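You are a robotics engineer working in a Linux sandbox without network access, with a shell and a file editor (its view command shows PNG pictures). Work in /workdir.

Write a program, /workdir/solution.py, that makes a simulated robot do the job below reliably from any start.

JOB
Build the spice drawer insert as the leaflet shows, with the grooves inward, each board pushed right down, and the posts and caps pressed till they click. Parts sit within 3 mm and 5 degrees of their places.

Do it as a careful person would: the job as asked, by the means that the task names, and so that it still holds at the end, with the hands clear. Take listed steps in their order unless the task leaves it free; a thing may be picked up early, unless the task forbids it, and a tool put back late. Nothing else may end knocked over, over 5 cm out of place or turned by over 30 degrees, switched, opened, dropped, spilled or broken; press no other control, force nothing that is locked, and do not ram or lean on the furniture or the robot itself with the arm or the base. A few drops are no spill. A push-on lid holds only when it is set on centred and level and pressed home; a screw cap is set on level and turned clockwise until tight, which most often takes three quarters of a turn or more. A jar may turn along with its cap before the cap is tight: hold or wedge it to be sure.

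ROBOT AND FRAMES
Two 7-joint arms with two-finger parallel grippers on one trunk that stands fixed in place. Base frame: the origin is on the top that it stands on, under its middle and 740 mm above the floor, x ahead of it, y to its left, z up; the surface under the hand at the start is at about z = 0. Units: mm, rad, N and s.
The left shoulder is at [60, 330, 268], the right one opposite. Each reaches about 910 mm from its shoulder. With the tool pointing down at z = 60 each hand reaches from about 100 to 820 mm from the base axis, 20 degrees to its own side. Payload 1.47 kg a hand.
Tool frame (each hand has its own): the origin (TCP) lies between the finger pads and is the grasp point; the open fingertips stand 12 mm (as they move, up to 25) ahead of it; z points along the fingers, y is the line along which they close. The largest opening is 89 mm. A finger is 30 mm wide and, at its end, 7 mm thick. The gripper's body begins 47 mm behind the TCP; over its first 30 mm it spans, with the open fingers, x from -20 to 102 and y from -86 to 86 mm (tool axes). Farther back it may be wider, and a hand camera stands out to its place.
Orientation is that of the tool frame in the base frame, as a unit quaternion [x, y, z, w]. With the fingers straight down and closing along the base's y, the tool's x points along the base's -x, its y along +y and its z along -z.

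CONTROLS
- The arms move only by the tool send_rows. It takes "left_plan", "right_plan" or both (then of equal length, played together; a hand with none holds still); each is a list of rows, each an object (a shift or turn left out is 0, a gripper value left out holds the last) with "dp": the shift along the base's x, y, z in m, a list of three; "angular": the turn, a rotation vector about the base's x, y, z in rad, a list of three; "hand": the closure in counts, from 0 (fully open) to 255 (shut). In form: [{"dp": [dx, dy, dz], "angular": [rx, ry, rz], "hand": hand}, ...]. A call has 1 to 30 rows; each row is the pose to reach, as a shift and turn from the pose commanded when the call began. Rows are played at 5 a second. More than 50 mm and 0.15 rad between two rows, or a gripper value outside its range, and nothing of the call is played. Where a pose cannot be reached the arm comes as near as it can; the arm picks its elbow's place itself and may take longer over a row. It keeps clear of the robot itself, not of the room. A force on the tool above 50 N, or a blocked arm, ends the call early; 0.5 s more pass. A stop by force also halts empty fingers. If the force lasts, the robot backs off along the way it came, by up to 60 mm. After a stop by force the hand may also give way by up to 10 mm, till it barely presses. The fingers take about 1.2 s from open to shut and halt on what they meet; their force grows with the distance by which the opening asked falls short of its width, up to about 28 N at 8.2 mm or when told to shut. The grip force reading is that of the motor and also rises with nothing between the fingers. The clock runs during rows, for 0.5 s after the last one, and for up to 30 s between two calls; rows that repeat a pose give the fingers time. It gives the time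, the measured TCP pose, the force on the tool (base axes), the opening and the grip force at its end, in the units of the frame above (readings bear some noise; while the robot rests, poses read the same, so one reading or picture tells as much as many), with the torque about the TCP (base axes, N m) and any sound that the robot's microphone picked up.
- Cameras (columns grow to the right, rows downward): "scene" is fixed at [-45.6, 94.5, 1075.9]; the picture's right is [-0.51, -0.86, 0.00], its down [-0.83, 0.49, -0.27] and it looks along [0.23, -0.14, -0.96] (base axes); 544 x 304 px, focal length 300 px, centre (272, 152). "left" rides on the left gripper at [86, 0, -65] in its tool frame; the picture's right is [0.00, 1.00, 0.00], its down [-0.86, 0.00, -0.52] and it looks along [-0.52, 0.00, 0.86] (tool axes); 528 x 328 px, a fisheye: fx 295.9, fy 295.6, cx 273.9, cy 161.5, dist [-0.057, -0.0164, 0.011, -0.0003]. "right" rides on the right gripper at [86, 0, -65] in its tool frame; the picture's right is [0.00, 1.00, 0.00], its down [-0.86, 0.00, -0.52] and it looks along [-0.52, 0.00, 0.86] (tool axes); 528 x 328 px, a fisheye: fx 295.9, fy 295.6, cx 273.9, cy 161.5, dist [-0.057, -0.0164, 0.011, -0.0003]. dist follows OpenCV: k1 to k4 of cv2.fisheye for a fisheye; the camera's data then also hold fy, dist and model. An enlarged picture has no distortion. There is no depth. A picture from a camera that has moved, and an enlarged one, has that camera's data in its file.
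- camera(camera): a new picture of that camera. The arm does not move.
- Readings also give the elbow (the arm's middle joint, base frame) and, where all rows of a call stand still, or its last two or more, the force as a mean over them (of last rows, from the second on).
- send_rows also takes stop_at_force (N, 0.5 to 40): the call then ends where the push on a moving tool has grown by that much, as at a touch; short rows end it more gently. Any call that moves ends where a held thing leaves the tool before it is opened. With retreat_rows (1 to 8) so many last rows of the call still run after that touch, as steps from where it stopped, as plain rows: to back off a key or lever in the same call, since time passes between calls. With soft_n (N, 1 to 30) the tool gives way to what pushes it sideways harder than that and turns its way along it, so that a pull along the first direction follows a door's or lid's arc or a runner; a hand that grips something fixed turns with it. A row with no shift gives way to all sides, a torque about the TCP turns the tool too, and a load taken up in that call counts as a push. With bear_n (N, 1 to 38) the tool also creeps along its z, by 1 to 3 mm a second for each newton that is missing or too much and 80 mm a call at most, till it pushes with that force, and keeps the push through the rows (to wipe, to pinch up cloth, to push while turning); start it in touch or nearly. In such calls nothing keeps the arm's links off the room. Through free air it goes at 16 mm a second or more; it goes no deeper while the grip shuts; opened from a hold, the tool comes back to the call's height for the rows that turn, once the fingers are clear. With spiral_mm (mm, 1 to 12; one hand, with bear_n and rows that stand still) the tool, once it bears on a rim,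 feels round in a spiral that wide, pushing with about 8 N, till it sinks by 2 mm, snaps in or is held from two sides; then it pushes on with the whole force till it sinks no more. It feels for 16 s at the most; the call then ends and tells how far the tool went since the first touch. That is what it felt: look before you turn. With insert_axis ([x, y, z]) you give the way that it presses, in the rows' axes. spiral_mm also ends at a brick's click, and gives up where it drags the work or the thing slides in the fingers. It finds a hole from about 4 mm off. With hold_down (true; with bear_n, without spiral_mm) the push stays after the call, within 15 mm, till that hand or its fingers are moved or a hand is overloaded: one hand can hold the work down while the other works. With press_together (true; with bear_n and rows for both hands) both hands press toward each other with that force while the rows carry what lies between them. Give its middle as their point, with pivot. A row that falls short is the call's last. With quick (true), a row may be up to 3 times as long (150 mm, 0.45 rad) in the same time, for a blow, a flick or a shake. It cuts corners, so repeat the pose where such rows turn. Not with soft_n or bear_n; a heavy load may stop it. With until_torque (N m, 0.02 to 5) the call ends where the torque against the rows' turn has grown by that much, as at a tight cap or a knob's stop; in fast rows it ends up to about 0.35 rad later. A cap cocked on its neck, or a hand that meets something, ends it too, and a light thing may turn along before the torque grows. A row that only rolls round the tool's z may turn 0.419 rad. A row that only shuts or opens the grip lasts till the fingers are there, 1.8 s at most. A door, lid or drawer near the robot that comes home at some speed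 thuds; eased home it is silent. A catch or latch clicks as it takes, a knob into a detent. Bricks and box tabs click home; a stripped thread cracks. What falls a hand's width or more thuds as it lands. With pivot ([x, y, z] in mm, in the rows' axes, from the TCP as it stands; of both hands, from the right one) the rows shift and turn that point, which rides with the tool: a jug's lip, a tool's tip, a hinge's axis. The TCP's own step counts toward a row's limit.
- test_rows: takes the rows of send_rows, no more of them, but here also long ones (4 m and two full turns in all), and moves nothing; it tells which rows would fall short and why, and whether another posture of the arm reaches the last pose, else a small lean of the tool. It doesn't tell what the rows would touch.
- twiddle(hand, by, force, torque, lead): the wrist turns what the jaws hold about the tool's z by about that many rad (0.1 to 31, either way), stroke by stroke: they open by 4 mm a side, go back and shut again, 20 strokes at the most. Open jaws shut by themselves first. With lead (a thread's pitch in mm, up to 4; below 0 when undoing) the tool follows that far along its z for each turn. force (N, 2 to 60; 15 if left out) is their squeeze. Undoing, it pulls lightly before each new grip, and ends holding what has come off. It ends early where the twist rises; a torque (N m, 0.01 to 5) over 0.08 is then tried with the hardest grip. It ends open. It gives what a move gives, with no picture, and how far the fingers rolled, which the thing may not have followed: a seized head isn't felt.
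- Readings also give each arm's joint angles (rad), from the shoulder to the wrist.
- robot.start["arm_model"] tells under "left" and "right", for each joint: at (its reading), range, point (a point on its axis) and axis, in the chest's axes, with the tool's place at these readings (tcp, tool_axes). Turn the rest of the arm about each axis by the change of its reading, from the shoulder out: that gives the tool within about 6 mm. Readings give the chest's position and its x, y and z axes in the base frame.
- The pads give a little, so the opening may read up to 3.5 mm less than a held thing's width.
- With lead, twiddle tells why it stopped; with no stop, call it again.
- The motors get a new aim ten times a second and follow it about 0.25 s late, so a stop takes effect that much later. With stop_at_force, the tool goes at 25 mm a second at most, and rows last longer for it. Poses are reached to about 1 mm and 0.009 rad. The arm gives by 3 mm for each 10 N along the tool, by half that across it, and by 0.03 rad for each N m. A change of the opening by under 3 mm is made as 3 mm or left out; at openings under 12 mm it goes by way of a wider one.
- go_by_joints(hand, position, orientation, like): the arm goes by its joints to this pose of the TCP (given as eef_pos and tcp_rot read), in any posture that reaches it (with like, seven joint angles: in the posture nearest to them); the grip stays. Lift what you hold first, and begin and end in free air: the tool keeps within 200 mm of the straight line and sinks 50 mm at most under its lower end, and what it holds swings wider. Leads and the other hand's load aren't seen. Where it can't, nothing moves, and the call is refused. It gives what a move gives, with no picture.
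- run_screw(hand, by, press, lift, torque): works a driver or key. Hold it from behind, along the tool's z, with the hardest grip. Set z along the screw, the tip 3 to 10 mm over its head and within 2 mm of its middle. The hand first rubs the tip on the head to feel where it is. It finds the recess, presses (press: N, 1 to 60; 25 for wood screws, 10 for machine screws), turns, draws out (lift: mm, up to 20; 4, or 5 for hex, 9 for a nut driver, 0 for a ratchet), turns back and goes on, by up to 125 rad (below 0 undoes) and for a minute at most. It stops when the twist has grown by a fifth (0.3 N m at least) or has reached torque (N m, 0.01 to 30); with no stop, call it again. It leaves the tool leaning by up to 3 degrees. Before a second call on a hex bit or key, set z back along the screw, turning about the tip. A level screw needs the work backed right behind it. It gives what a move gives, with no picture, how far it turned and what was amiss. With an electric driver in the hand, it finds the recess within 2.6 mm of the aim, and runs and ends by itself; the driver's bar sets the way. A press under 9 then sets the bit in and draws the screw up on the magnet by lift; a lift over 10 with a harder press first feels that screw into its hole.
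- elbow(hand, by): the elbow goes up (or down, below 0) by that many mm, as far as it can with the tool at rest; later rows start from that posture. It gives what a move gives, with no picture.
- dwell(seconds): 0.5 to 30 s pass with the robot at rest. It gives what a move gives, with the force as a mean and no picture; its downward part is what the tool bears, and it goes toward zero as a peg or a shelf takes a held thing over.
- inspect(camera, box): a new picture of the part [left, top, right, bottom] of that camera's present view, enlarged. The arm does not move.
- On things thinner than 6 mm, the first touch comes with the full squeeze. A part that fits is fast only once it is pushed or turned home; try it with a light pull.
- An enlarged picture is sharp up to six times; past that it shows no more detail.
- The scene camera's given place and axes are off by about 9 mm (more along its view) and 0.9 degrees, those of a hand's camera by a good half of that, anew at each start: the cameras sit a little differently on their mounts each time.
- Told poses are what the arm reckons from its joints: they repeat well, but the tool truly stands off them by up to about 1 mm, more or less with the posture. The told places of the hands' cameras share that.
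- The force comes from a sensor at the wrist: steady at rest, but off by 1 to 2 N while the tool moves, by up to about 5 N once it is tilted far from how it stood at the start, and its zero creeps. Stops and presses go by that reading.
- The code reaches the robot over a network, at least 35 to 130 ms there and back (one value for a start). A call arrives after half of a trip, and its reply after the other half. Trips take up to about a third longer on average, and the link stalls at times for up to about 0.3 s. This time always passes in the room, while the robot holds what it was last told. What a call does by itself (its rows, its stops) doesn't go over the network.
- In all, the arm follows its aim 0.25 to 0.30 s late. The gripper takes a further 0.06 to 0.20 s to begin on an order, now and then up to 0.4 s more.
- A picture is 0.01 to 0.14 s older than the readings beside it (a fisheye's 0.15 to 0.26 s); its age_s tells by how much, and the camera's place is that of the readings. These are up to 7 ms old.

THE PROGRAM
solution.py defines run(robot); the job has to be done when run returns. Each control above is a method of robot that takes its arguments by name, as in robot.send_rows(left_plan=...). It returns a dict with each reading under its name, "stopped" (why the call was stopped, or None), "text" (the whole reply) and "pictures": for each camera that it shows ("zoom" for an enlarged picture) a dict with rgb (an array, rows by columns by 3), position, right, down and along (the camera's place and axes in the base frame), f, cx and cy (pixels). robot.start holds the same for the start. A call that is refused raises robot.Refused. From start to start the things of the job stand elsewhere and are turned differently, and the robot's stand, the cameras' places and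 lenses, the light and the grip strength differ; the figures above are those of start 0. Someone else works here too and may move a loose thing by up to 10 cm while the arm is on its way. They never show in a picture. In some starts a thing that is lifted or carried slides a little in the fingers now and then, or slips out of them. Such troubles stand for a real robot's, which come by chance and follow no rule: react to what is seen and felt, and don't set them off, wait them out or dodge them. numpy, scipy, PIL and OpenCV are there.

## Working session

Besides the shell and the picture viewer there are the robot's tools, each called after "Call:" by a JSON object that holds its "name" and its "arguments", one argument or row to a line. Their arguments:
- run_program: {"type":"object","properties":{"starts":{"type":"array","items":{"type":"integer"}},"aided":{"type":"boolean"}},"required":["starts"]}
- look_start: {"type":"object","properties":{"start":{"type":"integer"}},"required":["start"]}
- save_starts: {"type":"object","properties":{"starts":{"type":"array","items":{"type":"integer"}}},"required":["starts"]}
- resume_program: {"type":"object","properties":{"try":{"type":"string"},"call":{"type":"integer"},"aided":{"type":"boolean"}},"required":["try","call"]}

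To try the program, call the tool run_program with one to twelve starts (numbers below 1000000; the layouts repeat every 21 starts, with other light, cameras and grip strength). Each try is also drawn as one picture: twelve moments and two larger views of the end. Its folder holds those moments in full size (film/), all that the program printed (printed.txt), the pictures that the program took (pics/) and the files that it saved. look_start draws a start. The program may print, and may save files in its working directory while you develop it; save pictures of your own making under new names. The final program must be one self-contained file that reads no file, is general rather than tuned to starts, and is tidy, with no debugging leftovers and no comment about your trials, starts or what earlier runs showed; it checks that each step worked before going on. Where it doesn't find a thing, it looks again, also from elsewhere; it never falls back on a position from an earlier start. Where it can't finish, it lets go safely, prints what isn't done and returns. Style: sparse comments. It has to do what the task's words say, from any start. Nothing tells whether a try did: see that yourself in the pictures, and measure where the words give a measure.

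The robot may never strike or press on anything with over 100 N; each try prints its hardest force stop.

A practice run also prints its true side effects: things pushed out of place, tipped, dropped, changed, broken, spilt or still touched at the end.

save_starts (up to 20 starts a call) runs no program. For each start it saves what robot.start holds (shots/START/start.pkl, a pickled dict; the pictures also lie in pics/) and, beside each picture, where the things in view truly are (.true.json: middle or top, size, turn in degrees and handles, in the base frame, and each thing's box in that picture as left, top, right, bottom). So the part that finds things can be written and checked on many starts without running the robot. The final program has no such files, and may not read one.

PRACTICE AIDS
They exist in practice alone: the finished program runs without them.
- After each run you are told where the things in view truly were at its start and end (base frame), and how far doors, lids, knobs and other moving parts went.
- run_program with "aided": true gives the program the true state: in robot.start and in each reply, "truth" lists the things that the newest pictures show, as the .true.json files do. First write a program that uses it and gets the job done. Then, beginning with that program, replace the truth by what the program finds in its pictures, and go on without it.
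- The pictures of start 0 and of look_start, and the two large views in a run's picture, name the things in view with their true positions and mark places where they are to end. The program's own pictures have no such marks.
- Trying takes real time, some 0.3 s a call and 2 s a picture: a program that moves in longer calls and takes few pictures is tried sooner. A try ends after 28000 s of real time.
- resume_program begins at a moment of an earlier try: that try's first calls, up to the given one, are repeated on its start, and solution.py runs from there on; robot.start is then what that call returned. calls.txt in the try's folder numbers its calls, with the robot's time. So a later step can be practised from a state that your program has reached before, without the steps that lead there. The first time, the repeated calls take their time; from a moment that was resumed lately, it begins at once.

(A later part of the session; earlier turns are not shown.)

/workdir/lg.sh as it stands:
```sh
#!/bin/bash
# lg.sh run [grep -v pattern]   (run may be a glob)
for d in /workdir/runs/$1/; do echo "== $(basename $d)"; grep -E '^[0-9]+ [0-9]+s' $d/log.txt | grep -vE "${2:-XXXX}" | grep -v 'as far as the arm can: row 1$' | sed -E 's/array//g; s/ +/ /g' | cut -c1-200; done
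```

Call:
{"name": "run_program", "arguments": {
  "starts": [1,2,3,4,6,8],
  "aided": true
}}

```text
start 1: the program ran to its end; ended at 728 s after 489 calls; force stops 0; side effects: none; picture: runs/036_start1/film.png
truly, at the start (base frame, mm): insert base middle [375.0, -179.0, 6.0], turned -81.0 degrees; long side middle [360.0, 55.0, 28.0], turned 0.0 degrees; short side middle [325.0, -380.0, 28.0], turned 0.0 degrees; long divider middle [360.0, 125.0, 25.0], turned 0.0 degrees; long side middle [360.0, 20.0, 28.0], turned 0.0 degrees; short side middle [325.0, -415.0, 28.0], turned -180.0 degrees; long divider middle [360.0, 90.0, 25.0], turned 0.0 degrees; short divider middle [325.0, -450.0, 25.0], turned 0.0 degrees; short divider middle [325.0, -485.0, 25.0], turned 0.0 degrees; short divider middle [325.0, -520.0, 25.0], turned 0.0 degrees; corner post middle [200.0, 238.0, 11.0], turned 173.0 degrees; post cap middle [305.0, -577.0, 8.0], turned 36.0 degrees; corner post middle [304.0, 312.0, 11.0], turned 80.0 degrees; post cap middle [227.0, -694.0, 8.0], turned 43.0 degrees; corner post middle [399.0, 252.0, 11.0], turned -155.0 degrees; post cap middle [533.0, -611.0, 8.0], turned -35.0 degrees
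truly, at the end (base frame, mm): insert base middle [375.0, -179.0, 6.0], turned -81.0 degrees; long side middle [360.0, 55.0, 28.0], turned 0.0 degrees; short side middle [503.0, 257.0, 28.0], turned 120.0 degrees; long divider middle [360.0, 125.0, 25.0], turned 0.0 degrees; long side middle [360.0, 20.0, 28.0], turned 0.0 degrees; short side middle [325.0, -415.0, 28.0], turned -180.0 degrees; long divider middle [182.0, -100.0, 25.0], turned 90.0 degrees; short divider middle [222.0, -180.0, 25.0], turned -90.0 degrees; short divider middle [325.0, -485.0, 25.0], turned 0.0 degrees; short divider middle [325.0, -520.0, 25.0], turned 0.0 degrees; corner post middle [200.0, 238.0, 11.0], turned 173.0 degrees; post cap middle [305.0, -577.0, 8.0], turned 36.0 degrees; corner post middle [304.0, 312.0, 11.0], turned 80.0 degrees; post cap middle [227.0, -694.0, 8.0], turned 43.0 degrees; corner post middle [399.0, 252.0, 11.0], turned -155.0 degrees; post cap middle [533.0, -611.0, 8.0], turned -35.0 degrees
setback: a short divider was let go
setback: a long divider was let go
setback: a short side was let go
not fitted: 4 x post, 2 x long side, 2 x short side, 2 x long divider, 3 x short divider, 4 x cap

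start 2: the program crashed; ended at 531 s after 385 calls; force stops 0; side effects: none; picture: runs/036_start2/film.png
truly, at the start (base frame, mm): insert base middle [277.0, -169.0, 6.0], turned -99.0 degrees; long side middle [310.0, 55.0, 28.0], turned 0.0 degrees; short side middle [275.0, -380.0, 28.0], turned 0.0 degrees; long divider middle [310.0, 125.0, 25.0], turned 0.0 degrees; long side middle [310.0, 20.0, 28.0], turned 0.0 degrees; short side middle [275.0, -415.0, 28.0], turned -180.0 degrees; long divider middle [310.0, 90.0, 25.0], turned 0.0 degrees; short divider middle [275.0, -450.0, 25.0], turned 0.0 degrees; short divider middle [275.0, -485.0, 25.0], turned 0.0 degrees; short divider middle [275.0, -520.0, 25.0], turned 0.0 degrees; corner post middle [200.0, 190.0, 39.0], turned -90.0 degrees; corner post middle [229.0, 276.0, 11.0], turned 129.0 degrees; post cap middle [172.0, -586.0, 8.0], turned 84.0 degrees; corner post middle [460.0, 263.0, 11.0], turned -34.0 degrees; post cap middle [463.0, -539.0, 8.0], turned 101.0 degrees; corner post middle [528.0, 93.0, 11.0], turned 116.0 degrees
truly, at the end (base frame, mm): insert base middle [277.0, -169.0, 6.0], turned -99.0 degrees; long side middle [310.0, 55.0, 28.0], turned 0.0 degrees; short side middle [421.0, -380.0, 28.0], turned -90.0 degrees; long divider middle [310.0, 125.0, 25.0], turned 0.0 degrees; long side middle [310.0, 20.0, 28.0], turned 0.0 degrees; short side middle [419.0, 222.0, 28.0], turned -60.0 degrees; long divider middle [310.0, 90.0, 25.0], turned 0.0 degrees; short divider middle [275.0, -450.0, 25.0], turned 0.0 degrees; short divider middle [275.0, -330.0, 13.0], turned 3.0 degrees; short divider middle [275.0, -520.0, 25.0], turned 0.0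 degrees; corner post middle [200.0, 190.0, 39.0], turned -90.0 degrees; post cap middle [103.0, -533.0, 8.0], turned 144.0 degrees; corner post middle [229.0, 276.0, 11.0], turned 129.0 degrees; post cap middle [172.0, -586.0, 8.0], turned 84.0 degrees; corner post middle [460.0, 263.0, 11.0], turned -34.0 degrees; post cap middle [463.0, -539.0, 8.0], turned 101.0 degrees
setback: a short side slipped out of the fingers
setback: a short side was let go
setback: a short divider was let go
Traceback (most recent call last):
  File "solution.py", line 2078, in run
    try: _run(REC)
         ~~~~^^^^^
  File "solution.py", line 1990, in run
    job.build()
    ~~~~~~~~~^^
  File "solution.py", line 2035, in _build
    if job.persist(go): break
       ~~~~~~~~~~~^^^^
  File "solution.py", line 1941, in persist
    self.take_stock(turn)
    ~~~~~~~~~~~~~~~^^^^^^
  File "solution.py", line 1331, in take_stock
    while self.seek(views):
          ~~~~~~~~~^^^^^^^
  File "solution.py", line 1341, in seek
    edges = spot_edges(traces, self.relief())
  File "solution.py", line 755, in spot_edges
    for ends in trace.segments():
                ~~~~~~~~~~~~~~^^
  File "solution.py", line 745, in segments
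    if norm(b - a) > 40 and wanted[v, u].mean() > 0.55:
                            ~~~~~~^^^^^^
IndexError: index 500 is out of bounds for axis 1 with size 500

start 3: the program ran to its end; ended at 748 s after 547 calls; force stops 0; side effects: none; picture: runs/036_start3/film.png
truly, at the start (base frame, mm): insert base middle [275.0, -188.0, 6.0], turned -83.0 degrees; long side middle [310.0, 55.0, 28.0], turned 0.0 degrees; short side middle [275.0, -380.0, 28.0], turned 0.0 degrees; long divider middle [310.0, 125.0, 25.0], turned 0.0 degrees; long side middle [310.0, 20.0, 28.0], turned 0.0 degrees; short side middle [275.0, -415.0, 28.0], turned -180.0 degrees; long divider middle [310.0, 90.0, 25.0], turned 0.0 degrees; short divider middle [275.0, -450.0, 25.0], turned 0.0 degrees; short divider middle [275.0, -485.0, 25.0], turned 0.0 degrees; short divider middle [275.0, -520.0, 25.0], turned 0.0 degrees; corner post middle [93.0, 194.0, 11.0], turned -72.0 degrees; post cap middle [175.0, -584.0, 8.0], turned -77.0 degrees; corner post middle [231.0, 284.0, 11.0], turned 142.0 degrees; post cap middle [94.0, -547.0, 8.0], turned 45.0 degrees; corner post middle [332.0, 321.0, 11.0], turned 14.0 degrees; post cap middle [379.0, -578.0, 8.0], turned -124.0 degrees
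truly, at the end (base frame, mm): insert base middle [275.0, -188.0, 6.0], turned -83.0 degrees; long side middle [310.0, 55.0, 28.0], turned 0.0 degrees; short side middle [292.0, -280.0, 40.0], turned 2.0 degrees; long divider middle [310.0, 125.0, 25.0], turned 0.0 degrees; long side middle [501.0, 181.0, 28.0], turned -30.0 degrees; short side middle [301.0, -620.0, 28.0], turned -180.0 degrees; long divider middle [420.0, -504.0, 25.0], turned -90.0 degrees; short divider middle [275.0, -450.0, 25.0], turned 0.0 degrees; short divider middle [275.0, -485.0, 25.0], turned 0.0 degrees; short divider middle [275.0, -520.0, 25.0], turned 0.0 degrees; corner post middle [93.0, 194.0, 11.0], turned -72.0 degrees; post cap middle [175.0, -584.0, 8.0], turned -77.0 degrees; corner post middle [231.0, 284.0, 11.0], turned 142.0 degrees; post cap middle [94.0, -547.0, 8.0], turned 45.0 degrees; corner post middle [332.0, 321.0, 11.0], turned 14.0 degrees; post cap middle [379.0, -578.0, 8.0], turned -124.0 degrees
truly, parts that move: black screws bin turns from 0 (shut) to 42 (open) degrees: -0 at the start, -0 to -0 on the way, -0 at the end; short screws bin turns from 0 (shut) to 42 (open) degrees: -0 at the start, -0 to -0 on the way, -0 at the end; red caps bin turns from 0 (shut) to 42 (open) degrees: -0 at the start, -0 to -0 on the way, -0 at the end
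setback: a long divider was let go
setback: a long side was let go
setback: a short side was let go
not fitted: 4 x post, 2 x long side, 2 x short side, 2 x long divider, 3 x short divider, 4 x cap

start 4: the program ran to its end; ended at 882 s after 640 calls; force stops 0; side effects: sp long0 is still touched; sp long1 is still touched; picture: runs/036_start4/film.png
truly, at the start (base frame, mm): insert base middle [290.0, -166.0, 6.0], turned -95.0 degrees; long side middle [310.0, 55.0, 28.0], turned 0.0 degrees; short side middle [275.0, -380.0, 28.0], turned 0.0 degrees; long divider middle [310.0, 125.0, 25.0], turned 0.0 degrees; long side middle [310.0, 20.0, 28.0], turned 0.0 degrees; short side middle [275.0, -415.0, 28.0], turned -180.0 degrees; long divider middle [310.0, 90.0, 25.0], turned 0.0 degrees; short divider middle [275.0, -450.0, 25.0], turned 0.0 degrees; short divider middle [275.0, -485.0, 25.0], turned 0.0 degrees; short divider middle [275.0, -520.0, 25.0], turned 0.0 degrees; corner post middle [18.0, 159.0, 11.0], turned 77.0 degrees; post cap middle [77.0, -614.0, 8.0], turned 42.0 degrees; corner post middle [156.0, 278.0, 11.0], turned -117.0 degrees; post cap middle [157.0, -612.0, 8.0], turned -8.0 degrees; corner post middle [309.0, 255.0, 11.0], turned -97.0 degrees; post cap middle [298.0, -697.0, 8.0], turned 79.0 degrees
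truly, at the end (base frame, mm): insert base middle [290.0, -166.0, 6.0], turned -95.0 degrees; long side middle [286.0, -509.0, 312.0], turned 50.0 degrees; short side middle [275.0, -380.0, 28.0], turned 0.0 degrees; long divider middle [310.0, 125.0, 25.0], turned 0.0 degrees; long side middle [292.0, -514.0, 318.0], turned 50.0 degrees; short side middle [275.0, -415.0, 28.0], turned -180.0 degrees; long divider middle [310.0, 90.0, 25.0], turned 0.0 degrees; short divider middle [275.0, -450.0, 25.0], turned 0.0 degrees; short divider middle [420.0, -381.0, 25.0], turned -90.0 degrees; short divider middle [275.0, -520.0, 25.0], turned 0.0 degrees; corner post middle [18.0, 159.0, 11.0], turned 77.0 degrees; post cap middle [77.0, -614.0, 8.0], turned 42.0 degrees; corner post middle [156.0, 278.0, 11.0], turned -117.0 degrees; post cap middle [157.0, -612.0, 8.0], turned -8.0 degrees; corner post middle [309.0, 255.0, 11.0], turned -97.0 degrees; post cap middle [298.0, -697.0, 8.0], turned 79.0 degrees
setback: a short divider was let go
setback: a long side was let go
setback: no long side can be taken
setback: no long side can be taken
setback: the right hand cannot get to its place
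setback: the right hand cannot get to its place
setback: the right hand cannot get to its place
setback: the right hand cannot get to its place
setback: the right hand cannot get to its place
setback: the right hand cannot get to its place
setback: the right hand cannot get to its place
gave up: the right hand cannot get to its place
not fitted: 4 x post, 2 x long side, 2 x short side, 2 x long divider, 3 x short divider, 4 x cap

start 6: the program ran to its end; ended at 823 s after 581 calls; force stops 0; side effects: none; picture: runs/036_start6/film.png
truly, at the start (base frame, mm): insert base middle [296.0, -187.0, 6.0], turned -95.0 degrees; long side middle [360.0, 55.0, 28.0], turned 0.0 degrees; short side middle [325.0, -380.0, 28.0], turned 0.0 degrees; long divider middle [360.0, 125.0, 25.0], turned 0.0 degrees; long side middle [360.0, 20.0, 28.0], turned 0.0 degrees; short side middle [325.0, -415.0, 28.0], turned -180.0 degrees; long divider middle [360.0, 90.0, 25.0], turned 0.0 degrees; short divider middle [325.0, -450.0, 25.0], turned 0.0 degrees; short divider middle [325.0, -485.0, 25.0], turned 0.0 degrees; short divider middle [325.0, -520.0, 25.0], turned 0.0 degrees; corner post middle [155.0, 180.0, 11.0], turned -33.0 degrees; post cap middle [129.0, -649.0, 8.0], turned -48.0 degrees; corner post middle [211.0, 285.0, 11.0], turned 31.0 degrees; post cap middle [208.0, -595.0, 8.0], turned 101.0 degrees; corner post middle [314.0, 271.0, 11.0], turned 67.0 degrees; post cap middle [464.0, -565.0, 8.0], turned -118.0 degrees
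truly, at the end (base frame, mm): insert base middle [296.0, -187.0, 6.0], turned -95.0 degrees; long side middle [360.0, 55.0, 28.0], turned 0.0 degrees; short side middle [460.0, -141.0, 28.0], turned 90.0 degrees; long divider middle [379.0, -619.0, 25.0], turned 0.0 degrees; long side middle [360.0, 20.0, 28.0], turned 0.0 degrees; short side middle [325.0, -415.0, 28.0], turned -180.0 degrees; long divider middle [521.0, 275.0, 3.0], turned -61.0 degrees; short divider middle [459.0, -341.0, 25.0], turned -90.0 degrees; short divider middle [325.0, -485.0, 25.0], turned 0.0 degrees; short divider middle [325.0, -520.0, 25.0], turned 0.0 degrees; corner post middle [155.0, 180.0, 11.0], turned -33.0 degrees; post cap middle [129.0, -649.0, 8.0], turned -48.0 degrees; corner post middle [211.0, 285.0, 11.0], turned 31.0 degrees; post cap middle [208.0, -595.0, 8.0], turned 101.0 degrees; corner post middle [314.0, 271.0, 11.0], turned 67.0 degrees; post cap middle [464.0, -565.0, 8.0], turned -118.0 degrees
setback: a short side was let go
setback: a short divider was let go
setback: a long divider was let go
setback: a long divider slipped out of the fingers
not fitted: 4 x post, 2 x long side, 2 x short side, 2 x long divider, 3 x short divider, 4 x cap

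start 8: the program ran to its end; ended at 1791 s after 1162 calls; force stops 0; side effects: none; picture: runs/036_start8/film.png
truly, at the start (base frame, mm): insert base middle [250.0, -188.0, 6.0], turned -93.0 degrees; long side middle [310.0, 55.0, 28.0], turned 0.0 degrees; short side middle [275.0, -380.0, 28.0], turned 0.0 degrees; long divider middle [310.0, 125.0, 25.0], turned 0.0 degrees; long side middle [310.0, 20.0, 28.0], turned 0.0 degrees; short side middle [275.0, -415.0, 28.0], turned -180.0 degrees; long divider middle [310.0, 90.0, 25.0], turned 0.0 degrees; short divider middle [275.0, -450.0, 25.0], turned 0.0 degrees; short divider middle [275.0, -485.0, 25.0], turned 0.0 degrees; short divider middle [275.0, -520.0, 25.0], turned 0.0 degrees; corner post middle [200.0, 190.0, 39.0], turned -90.0 degrees; post cap middle [237.0, -642.0, 8.0], turned -116.0 degrees; corner post middle [219.0, 272.0, 11.0], turned -13.0 degrees; post cap middle [361.0, -646.0, 8.0], turned 80.0 degrees; corner post middle [322.0, 245.0, 11.0], turned -6.0 degrees; post cap middle [404.0, -567.0, 8.0], turned -125.0 degrees
truly, at the end (base frame, mm): insert base middle [250.0, -188.0, 6.0], turned -93.0 degrees; long side middle [310.0, 55.0, 28.0], turned 0.0 degrees; short side middle [275.0, -380.0, 28.0], turned 0.0 degrees; long divider middle [383.0, 301.0, 25.0], turned -30.0 degrees; long side middle [310.0, 20.0, 28.0], turned 0.0 degrees; short side middle [275.0, -415.0, 28.0], turned -180.0 degrees; long divider middle [380.0, 296.0, 25.0], turned -30.0 degrees; short divider middle [275.0, -450.0, 25.0], turned 0.0 degrees; short divider middle [275.0, -485.0, 25.0], turned 0.0 degrees; short divider middle [275.0, -520.0, 25.0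], turned 0.0 degrees; corner post middle [200.0, 190.0, 39.0], turned -90.0 degrees; post cap middle [237.0, -642.0, 8.0], turned -116.0 degrees; corner post middle [219.0, 272.0, 11.0], turned -13.0 degrees; post cap middle [361.0, -646.0, 8.0], turned 80.0 degrees; corner post middle [322.0, 245.0, 11.0], turned -6.0 degrees; post cap middle [404.0, -567.0, 8.0], turned -125.0 degrees
setback: a long divider was let go
setback: a long divider is not where it was
setback: a long divider is not where it was
setback: no long divider can be taken
setback: no long divider can be taken
setback: no long divider can be taken
setback: no long divider can be taken
setback: no long divider can be taken
setback: no long divider can be taken
setback: no long divider can be taken
setback: no long divider can be taken
gave up: no long divider can be taken
not fitted: 4 x post, 2 x long side, 2 x short side, 2 x long divider, 3 x short divider, 4 x cap
```

```bash
cd /workdir; ./lg.sh '036_start[136]' "press|cal |held|skipped|slots|base \[|loose|TEST" | cut -c1-135
```

```text
== 036_start1
84 106s plan right short divider 0 [0. 0.5 0. ] [ 331. -450.] [-180. -0. -0.] [-171. -0. -0.]
93 134s grip short divider 5 4.8 [-0.1 0.42 -0.4 ] [ 0.3 -0.1 0.2]
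97 139s DROPPED short divider 11 12 [ 381.58 -177.36 157.3 ]
97 139s SETBACK a short divider was let go
132 180s missing {'short divider': 1} [ 381.88 -177.36]
149 212s spot short divider 33 [0.59, 0.48, 0.49, 0.49, 0.44]
149 212s found short divider 0.58 [ 356.72 -215.82 36.07] -173 tilt 1
149 212s RECOVER False True False
153 237s plan left short divider 0 [1. 0.8 0. ] [ 356. -216.] [-173. 1. -0.] [90. -0. -0.]
158 245s measure 0.24 (([ 2.93, -2.22, 0.04]), ([ 0. , 0. , -0.04]))
163 252s grip short divider 5.0 4.8 [ 0.56 -0.11 0.67] [-0.1 0. 0. ]
168 261s lower 11.4 [-0.1 0. -0.3] [-0.02 -0.02 0.02] False
186 287s plan right short divider 0 [ 0. -2.9 0. ] [ 220. -212.] [-90. -0. -0.] [-171. -0. -0.]
195 302s grip short divider 5 4.8 [ 0.01 -0.01 0.22] [ 0.2 -0.1 0.3]
196 304s AGAIN short divider
203 311s lower 9.7 [ 0.1 -0.1 0. ] [0. 0.02 0. ] False
211 318s plan right long divider 0 [0. 0.6 0.3] [358. 89.] [-180. -0. -0.] [-81. -0. -0.]
220 331s grip long divider 5 4.8 [-0.46 0.36 -0.1 ] [ 0.4 -0.1 0.4]
224 337s heard: thud
224 337s DROPPED long divider 16 17 [ 341.68 -183.76 157.59]
224 337s SETBACK a long divider was let go
258 377s missing {'long divider': 1} [ 341.68 -183.56]
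275 408s spot long divider 15 [0.55, 0.55, 0.52, 0.52, 0.55]
275 408s found long divider 0.55 [ 370.72 -159.93 13.17] 90 tilt 90
275 408s RECOVER True True False
279 424s plan left long divider 0 [2. 0.5 1. ] [ 371. -160.] [90. 0. 0.] [150. -0. -0.]
284 433s measure 0.22 (([ 1.18, 0.62, -0. ]), ([-0. , -0. , -0.01]))
289 442s grip long divider 50.0 50.0 [ 0.1 0.61 -0.18] [-0.1 0.1 -0.6]
300 464s grip long divider 5 5.3 [-0.07 -0.02 -0.08] [0.1 0.1 0.1]
305 473s left hand out of reach, approached as far as the arm can: row 2 (row 2: joint 6, 7 at its end (1 is at the shoulder); short by
310 474s left hand out of reach, approached as far as the arm can: row 1 (row 1: joint 6, 7 at its end (1 is at the shoulder); short by
317 487s lower 11.3 [0.4 0.5 0.8] [0.05 0.07 0. ] False
325 494s plan right long divider 0 [ 0. -3.6 0.3] [ 180. -140.] [-90. -0. -0.] [-81. -0. -0.]
334 504s grip long divider 5 4.8 [ 0.49 -0.09 0.01] [0.5 0.4 0.4]
335 506s AGAIN long divider
341 512s lower 9.6 [0.2 0. 1.7] [-0.01 0.09 0.03] False
349 519s plan right short side 0 [0. 3. 0.] [ 335. -380.] [-180. -0. -0.] [-171. -0. -0.]
358 531s grip short side 8 8.0 [-0.04 0.14 0.05] [0.4 0.3 0.3]
362 535s DROPPED short side 3 13 [ 347.28 -239.77 118.85]
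362 535s SETBACK a short side was let go
396 578s missing {'short side': 1} [ 347.58 -239.67]
412 608s spot short side 20 [0.6, 0.59, 0.59, 0.59, 0.59]
412 608s found short side 0.6 [ 325.95 -304.75 16.04] 3 tilt 89
412 608s RECOVER True True False
414 608s plan right short side 0 [3.2 0.5 0.7] [ 345. -304.] [-177. -1. 0.] [90. -0. -0.]
418 629s measure 0.47 (([ 0.06, 0.15, -0. ]), ([-0., -0., -0.]))
423 636s grip short side 55.1 54.7 [ 0.06 0.08 -0.34] [0.5 0.3 0.1]
433 658s grip short side 8 8.0 [-0.12 0.46 -0.24] [ 1.9 1.7 -0.6]
447 685s lower 9.0 [ 0.2 0.4 -0.7] [0.03 0.08 0.03] False
461 693s plan left short side 1 [ 4. -1.9 0.2] [506. 250.] [120. -0. -0.] [-171. -0. -0.]
470 705s grip short side 8 8.0 [0.09 0.38 0.24] [ 0.3 0.3 -0.3]
471 706s AGAIN short side
477 712s lower 9.8 [ 0.2 0.5 -0.3] [-0.08 0. 0.05] False
489 728s real 759 s, cpu 106 s
== 036_start3
90 112s plan right long divider 0 [0. 0.6 0.9] [311. 89.] [-180. -0. -0.] [-83. -0. -0.]
99 139s grip long divider 5 4.8 [-0.03 0.37 -0.35] [0. 0.1 0.4]
103 143s DROPPED long divider 5 16 [281.07 -31.65 133.95]
103 143s SETBACK a long divider was let go
137 183s missing {'long divider': 1} [281.47 -32.75]
154 216s spot long divider 18 [0.46, 0.45, 0.41, 0.38, 0.41]
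154 216s found long divider 0.45 [312.84 17.62 57.59] 26 tilt 90
154 216s RECOVER True True False
158 241s plan left long divider 0 [2. 0.8 0.1] [312. 17.] [-154. 1. 0.] [150. -0. -0.]
162 246s measure 0.23 (([-4.11, -0.76, -0.08]), ([-0., -0., 0.]))
167 253s grip long divider 50.0 50.0 [ 0.09 -0.03 0.3 ] [0.2 0.6 0.3]
177 270s grip long divider 5 5.3 [ 0.3 -0.34 -0.28] [ 1.1 -1. -0.3]
191 297s lower 10.6 [-0.1 0.3 1.2] [-0.11 0.04 0. ] False
203 303s plan right long divider 1 [ 0. -4.3 1.9] [ 420. -500.] [90. -0. -0.] [97. -0. -0.]
212 313s grip long divider 5 4.8 [-0.57 -0.12 0.04] [0.4 0. 0.2]
213 315s AGAIN long divider
219 320s lower 9.5 [0.7 0.1 0.5] [-0.07 0.11 0.01] False
259 333s plan right long side 7 [5. 3.1 0.4] [338. 19.] [-180. -15. -0.] [-83. -15. -0.]
268 347s grip long side 8 8.0 [ 0.24 -0.02 0.25] [ 0.4 -0.4 0.1]
272 350s DROPPED long side 3 15 [280.36 -50.32 114.39]
272 350s SETBACK a long side was let go
306 390s missing {'long side': 1} [279.86 -49.92]
324 423s spot long side 25 [0.61, 0.61, 0.57, 0.61, 0.61]
324 423s found long side 0.61 [293.23 -6.44 34.04] 10 tilt 3
324 423s RECOVER False True False
328 449s plan left long side 0 [1.5 0.6 0.1] [348. 3.] [-170. 3. 0.] [150. -0. -0.]
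332 454s measure 0.25 (([-3.89, 0.04, -0.21]), ([ 0. , 0. , -0.02]))
337 461s grip long side 8.2 8.0 [ 0.3 0.46 -0.65] [0. 0.8 0.6]
342 469s lower 9.6 [-0.7 0.5 1.3] [-0.06 0.12 0.04] False
355 485s plan left long side 0 [ 4. -4.5 0. ] [500. 180.] [150. -0. -0.] [97. -0. -0.]
363 493s plan right long side 0 [ 0. -1.9 2.2] [501. 180.] [150. -0. -0.] [-83. -0. -0.]
373 509s grip long side 8 8.0 [-0.22 -0.03 0.26] [ 1.2 -0.1 0.2]
374 510s AGAIN long side
380 516s lower 9.7 [0.3 0.1 0.4] [-0.02 -0.03 0.03] False
390 524s plan right short side 0 [0. 3.7 0.1] [ 287. -381.] [-180. -0. -0.] [-173. -0. -0.]
399 537s grip short side 8 8.0 [-0.5 -0.06 -0.2 ] [1. 2.3 0.4]
403 541s DROPPED short side 5 13 [ 276.91 -189.66 132.09]
403 541s SETBACK a short side was let go
437 578s missing {'short side': 1} [ 276.91 -190.36]
453 605s spot short side 15 [0.28, 0.28, 0.35, 0.25, 0.19]
453 605s missing {'short side': 1} [ 274.64 -189.02]
469 634s spot short side 22 [0.3, 0.3, 0.3, 0.19, 0.19]
469 634s missing {'short side': 1} (340, -470)
488 665s spot short side 22 [0.3, 0.32, 0.21, 0.16, 0.12]
488 665s missing {'short side': 1} (360, 130)
497 679s right hand out of reach, approached as far as the arm can: row 3 (row 3: joint 6, 7 at its end (1 is at the shoulder); short b
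516 700s spot short side 25 [0.3, 0.32, 0.16, 0.12, 0.18]
520 717s plan right short side 0 [0. 0.9 1.6] [ 287. -416.] [-180. -0. -0.] [ 7. -0. -0.]
529 727s grip short side 8 8.0 [-0.22 0.81 -0.32] [ 1.4 -0.5 0. ]
530 729s AGAIN short side
536 735s lower 10.1 [ 1.3 -0.3 0.9] [0.08 0.08 0.03] False
547 748s real 869 s, cpu 154 s
== 036_start6
84 103s plan right short side 0 [0. 3. 0.1] [ 338. -381.] [-180. -0. -0.] [175. -0. -0.]
93 130s grip short side 8 8.1 [-0.31 -0.06 -0.27] [ 0.4 0.3 -0.3]
97 133s DROPPED short side 2 13 [ 331.81 -271.63 112.43]
97 133s SETBACK a short side was let go
131 174s missing {'short side': 1} [ 331.91 -271.53]
154 214s spot short side 12 [0.63, 0.62, 0.62, 0.62, 0.61]
154 214s found short side 0.63 [ 319.91 -345.78 17.71] -1 tilt 87
154 214s RECOVER True True False
154 214s drag short side [ 319.91 -345.78 12.21] -11.66666103740625 60 25
159 235s lower 8.9 [-0.3 -0.3 1.1] [-0.02 0.06 0. ] False
164 239s plan right short side 0 [3. 0.5 0.2] [ 332. -324.] [179. 0. -0.] [180. -0. -0.]
168 243s measure 0.35 (([ 1.95, -1.89, 0. ]), ([ 0., -0., -0.]))
173 250s grip short side 55.4 55.1 [ 0.32 -0.3 -0.32] [-0.5 0. 2.3]
183 269s grip short side 8 8.1 [ 0.25 -0.14 -0.24] [0.4 0.1 0.6]
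197 299s lower 9.6 [-0.2 0. 0.1] [ 0.02 -0.05 0.02] False
208 311s plan right short side 0 [ 0. -1.9 1.4] [494. 190.] [-60. -0. -0.] [-5. -0. -0.]
218 328s grip short side 8 8.1 [-0.04 0.26 -0.06] [ 0.3 -0.1 0.1]
219 329s AGAIN short side
225 337s lower 10.0 [-0.2 -0.1 0.6] [ 0.07 -0.01 0. ] False
235 346s plan right short divider 0 [0. 0.5 0. ] [ 333. -451.] [-180. -0. -0.] [175. -0. -0.]
244 358s grip short divider 5 4.8 [-0.46 0.21 0.28] [0.1 0.1 0. ]
248 362s DROPPED short divider 9 12 [ 305.17 -188.56 158.78]
248 362s SETBACK a short divider was let go
282 402s missing {'short divider': 1} [ 305.47 -188.46]
299 432s spot short divider 17 [0.46, 0.46, 0.47, 0.46, 0.46]
299 432s found short divider 0.47 [ 306.44 -277.2 35.93] 177 tilt 1
299 432s RECOVER False True False
309 432s plan right short divider 2 [2.8 0.5 0.5] [ 365. -280.] [177. 1. -0.] [-90. -0. -0.]
313 457s measure 0.38 (([ 0.01, 0.29, -0. ]), ([-0., 0., 0.]))
318 464s grip short divider 5.2 4.8 [-0.06 0.22 0.22] [ 0. 0.1 -0.3]
323 472s lower 12.6 [-0.4 0. 0.3] [-0.06 0.03 -0.01] False
332 480s plan right short divider 0 [ 0. -4. 0.] [ 460. -348.] [90. -0. -0.] [175. -0. -0.]
341 490s grip short divider 5 4.8 [-0.42 0.06 -0.55] [-0.2 -0.1 0.3]
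342 491s AGAIN short divider
348 497s lower 9.7 [-0.8 0.2 1.9] [-0.05 0.05 -0.01] False
357 505s plan right long divider 0 [0. 0.6 0.3] [360. 89.] [180. -0. -0.] [-95. -0. -0.]
366 518s grip long divider 5 5.2 [-0.49 -0.37 0.06] [ 0.2 0.1 -0.2]
370 524s DROPPED long divider 13 15 [ 264.81 -184.8 158.86]
370 524s SETBACK a long divider was let go
410 575s missing {'long divider': 1} [ 264.51 -184.3 ]
427 605s spot long divider 10 [0.55, 0.54, 0.55, 0.54, 0.55]
427 605s found long divider 0.55 [ 253.13 -127.78 13.94] 69 tilt 90
427 605s RECOVER True True False
429 605s plan right long divider 0 [3. 3. 0.1] [ 253. -128.] [-111. -0. 0.] [180. -0. -0.]
433 622s measure 0.23 (([-0.32, -0.32, 0. ]), ([-0., -0., -0.]))
438 630s grip long divider 50.0 50.0 [-0.16 0.18 0.29] [ 0.1 -0.1 0.3]
448 648s grip long divider 5 5.2 [ 0.03 -0.34 -0.32] [-0.6 -1.1 0.4]
459 655s right hand out of reach, approached as far as the arm can: row 3 (row 3: joint 5, 7 at its end (1 is at the shoulder); short b
466 667s lower 10.5 [ 0.3 -0.1 0.2] [0. 0.03 0. ] False
475 674s plan left long divider 0 [ 4. -4.4 0. ] [500. 260.] [120. -0. -0.] [85. -0. -0.]
484 684s grip long divider 5 4.8 [-0.18 -0.7 0.45] [ 0.3 -0.2 0. ]
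485 686s AGAIN long divider
490 689s SETBACK a long divider slipped out of the fingers
522 729s missing {'long divider': 1} [500.19 259.71]
548 765s spot long divider 19 [0.67, 0.68, 0.66, 0.42, 0.39]
548 765s found long divider 0.68 [521.95 272.88 1.97] 119 tilt 90
552 781s plan right long divider 0 [0. 0.6 0.3] [360. 124.] [180. -0. -0.] [-95. -0. -0.]
562 796s grip long divider 5 4.8 [0.04 0.19 0.31] [0. 0.2 0.3]
563 798s AGAIN long divider
570 810s lower 10.3 [ 0. -0.1 0.1] [0.03 0.07 0.03] False
581 823s real 876 s, cpu 128 s
```

```bash
cd /workdir && ./lg.sh '036_start[48]' "press|cal |held|skipped|slots|base \[|loose|TEST" | cut -c1-125 | awk '/== 036_start4/{s=4} /== 036_start8/{s=8} (s==4 && $1>200 && $1<640) || (s==8 && $1<520) || /==/'
```

```text
== 036_start4
207 284s plan right short divider 0 [ 0. -4.1 0. ] [ 420. -388.] [90. -0. -0.] [175. -0. -0.]
216 294s grip short divider 5 4.7 [-0.48 -0.35 0.24] [-0.6 0.5 0.1]
217 295s AGAIN short divider
223 300s lower 11.5 [-0.3 0. -0.7] [-0.01 -0.05 0.01] False
232 308s plan right long side 0 [0. 3.1 1. ] [310. 20.] [-180. -0. -0.] [-95. -0. -0.]
241 320s grip long side 8 8.1 [0.27 0.27 0.25] [-0.7 -0.2 -0.1]
245 323s DROPPED long side 1 14 [284.01 -20.6 104.75]
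245 323s SETBACK a long side was let go
279 363s missing {'long side': 1} [284.11 -20.6 ]
296 395s spot long side 14 [0.55, 0.45, 0.46, 0.46, 0.16]
296 395s found long side 0.55 [309.1 34.89 34.33] -180 tilt 37
296 395s RECOVER False False False
296 395s drag long side [309.17 34.89 3.62] -1.3020556958955372 300 55
314 427s SETBACK no long side can be taken
346 461s missing {'long side': 1} [330.24 329.95]
369 496s spot long side 18 [0.21, 0.33, 0.2, 0.16, 0.12]
369 496s missing {'long side': 1} [ 290.52 -166.29]
389 531s spot long side 24 [0.33, 0.21, 0.22, 0.16, 0.16]
389 531s missing {'long side': 1} (340, -470)
409 559s spot long side 25 [0.33, 0.15, 0.16, 0.16, 0.11]
409 559s missing {'long side': 1} (360, 130)
427 590s spot long side 34 [0.32, 0.4, 0.19, 0.15, 0.18]
427 590s found long side 0.46 [309.31 33.8 33.57] -180 tilt 37
427 590s RECOVER False False False
427 590s drag long side [309.26 33.8 2.98] 1.7297545899905533 330 55
447 625s SETBACK no long side can be taken
475 653s missing {'post': 2, 'long side': 1} [330.18 329.66]
499 686s spot long side 19 [0.18, 0.16, 0.23, 0.16, 0.18]
499 686s missing {'post': 1, 'long side': 1} [ 290.39 -166.34]
524 728s spot long side 33 [0.18, 0.23, 0.19, 0.18, 0.16]
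524 728s missing {'post': 1, 'long side': 1} (340, -470)
540 752s spot long side 30 [0.18, 0.16, 0.23, 0.13, 0.15]
540 752s missing {'post': 1, 'long side': 1} (360, 130)
568 794s spot long side 38 [0.37, 0.24, 0.24, 0.16, 0.25]
568 794s found long side 0.36 [309.84 38.02 35.66] -1 tilt 46
568 794s RECOVER True False False
573 822s plan right long side 0 [3. 3.1 0.1] [310. 38.] [179. -2. -0.] [-150. -0. -0.]
577 828s measure 0.19 (([ 1.03, 0.18, -0.04]), ([ 0. , -0. , 0.01]))
582 839s grip long side 45.1 41.6 [-0.4 -0.23 1.06] [-0.6 -0.2 3. ]
589 847s SETBACK the right hand cannot get to its place
596 852s SETBACK the right hand cannot get to its place
597 853s RECOVER True False False
603 857s SETBACK the right hand cannot get to its place
604 857s RECOVER True False False
610 861s SETBACK the right hand cannot get to its place
611 862s RECOVER True False False
617 866s SETBACK the right hand cannot get to its place
624 871s SETBACK the right hand cannot get to its place
625 871s RECOVER True False False
631 875s SETBACK the right hand cannot get to its place
631 875s TROUBLE the right hand cannot get to its place
== 036_start8
86 103s plan right long divider 0 [0. 0.6 1.2] [310. 91.] [-180. -0. -0.] [-93. -0. -0.]
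95 130s grip long divider 5 4.8 [ 0.29 0.23 -0.17] [0. 0.1 0.4]
99 133s DROPPED long divider 1 15 [296.82 47.62 133.63]
99 133s SETBACK a long divider was let go
139 182s missing {'long divider': 1} [297.32 48.02]
160 213s spot long divider 17 [0.41, 0.42, 0.5, 0.42, 0.41]
160 213s found long divider 0.51 [310.75 106.55 29.69] -180 tilt 44
160 213s RECOVER False False False
164 241s plan left long divider 0 [1. 3. 0.3] [311. 112.] [-180. 0. -0.] [150. -0. -0.]
168 246s measure 0.32 (([-1.34, -0.48, -0. ]), ([ 0., 0., -0.]))
173 257s grip long divider 27.6 31.2 [0.12 0.13 0.64] [-0.7 2.5 3.2]
178 264s lower 17.1 [ 0. 0.2 -0.9] [-0.02 0. 0. ] False
189 272s plan left long divider 0 [ 4. -4.5 0. ] [380. 300.] [150. -0. -0.] [87. -0. -0.]
193 276s SETBACK a long divider is not where it was
225 312s missing {'long divider': 1} [379.55 300.5 ]
247 343s spot long divider 40 [0.4, 0.25, 0.38, 0.33, 0.35]
247 343s found long divider 0.4 [383.04 299.78 16.34] -31 tilt 0
251 360s plan right long divider 0 [0. 0.7 1.2] [310. 126.] [-180. -0. -0.] [-93. -0. -0.]
255 366s SETBACK a long divider is not where it was
290 407s missing {'long divider': 2} [310.92 125.87]
308 436s spot long divider 16 [0.44, 0.45, 0.43, 0.18, 0.14]
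308 436s found long divider 0.45 [381.55 297.3 24.84] 150 tilt 1
308 436s spot long divider 3 [0.18, 0.14, -0.18]
308 436s missing {'long divider': 1} [ 250.66 -187.47]
327 474s spot long divider 5 [0.17, 0.15, 0.16, 0.17, -0.12]
327 474s missing {'long divider': 1} (340, -470)
347 498s spot long divider 9 [0.19, 0.22, 0.2, 0.17, 0.15]
347 498s missing {'long divider': 1} (360, 130)
365 526s spot long divider 11 [0.19, 0.22, 0.2, 0.22, 0.2]
365 526s SETBACK no long divider can be taken
393 572s missing {'post': 1, 'long divider': 2} [400.61 150.21]
421 610s spot long divider 28 [0.46, 0.38, 0.38, 0.31, 0.04]
421 610s found long divider 0.45 [381.27 297.84 23.98] 150 tilt 2
421 610s spot long divider 10 [0.23, 0.18, 0.17, 0.25, 0.16]
421 610s missing {'post': 1, 'long divider': 1} [ 250.7 -187.49]
441 653s spot long divider 7 [0.2, 0.2, 0.17, 0.16, 0.22]
441 653s missing {'post': 1, 'long divider': 1} (340, -470)
457 674s spot long divider 6 [0.2, 0.21, 0.17, 0.16, -0.18]
457 674s missing {'post': 1, 'long divider': 1} (360, 130)
484 710s spot long divider 8 [0.26, 0.21, 0.17, 0.17, 0.16]
484 710s SETBACK no long divider can be taken
517 764s missing {'long divider': 2} [242.22 158.43]
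```

View /workdir/runs/036_start4/film.png

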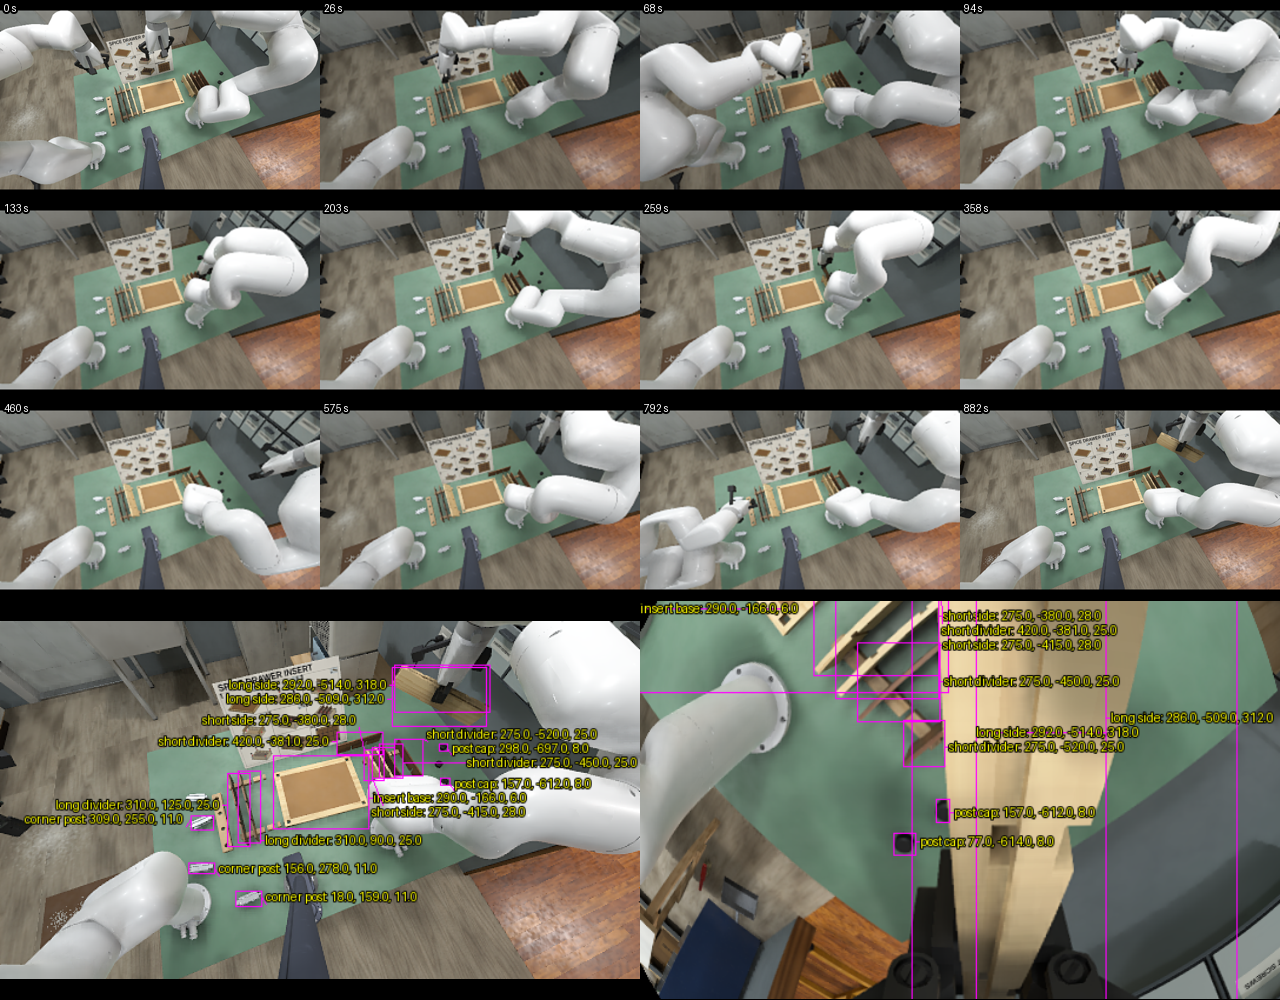

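```bash
cd /workdir && cat tmp/show.py; grep -n camera runs/036_start3/calls.txt | awk -F: '$1>436 && $1<456' | cut -d: -f2 | cut -d' ' -f1 | xargs; python tmp/show.py 036_start3 $(grep camera runs/036_start3/calls.txt | awk '$1>437 && $1<454 {print $1}' | head -4)
```

```text
exec(open('/workdir/exp/data.py').read())
# show.py run n n n ... : pictures at or before these calls
cs=calls(glob.glob('runs/'+sys.argv[1])[0]); ims=[]
for n in map(int,sys.argv[2:]):
    while cs[n][0] not in ('camera','inspect'): n-=1
    p=list(cs[n][2]['pictures'].values())[0]; im=cv2.imdecode(p['rgb'],1)[...,::-1].copy()
    im=cv2.resize(im,(round(im.shape[1]*328/im.shape[0]),328)); cv2.putText(im,str(n),(5,15),0,0.5,(0,255,255),1); ims.append(im)
rows=[[]]
for im in ims:
    if sum(i.shape[1] for i in rows[-1])+im.shape[1]>1600: rows.append([])
    rows[-1].append(im)
W=max(sum(i.shape[1] for i in r) for r in rows)
cv2.imwrite('tmp/s.png',np.vstack([np.hstack(r+[np.zeros((328,W-sum(i.shape[1] for i in r),3),np.uint8)]) for r in rows]))
437 441 445 449 453
```

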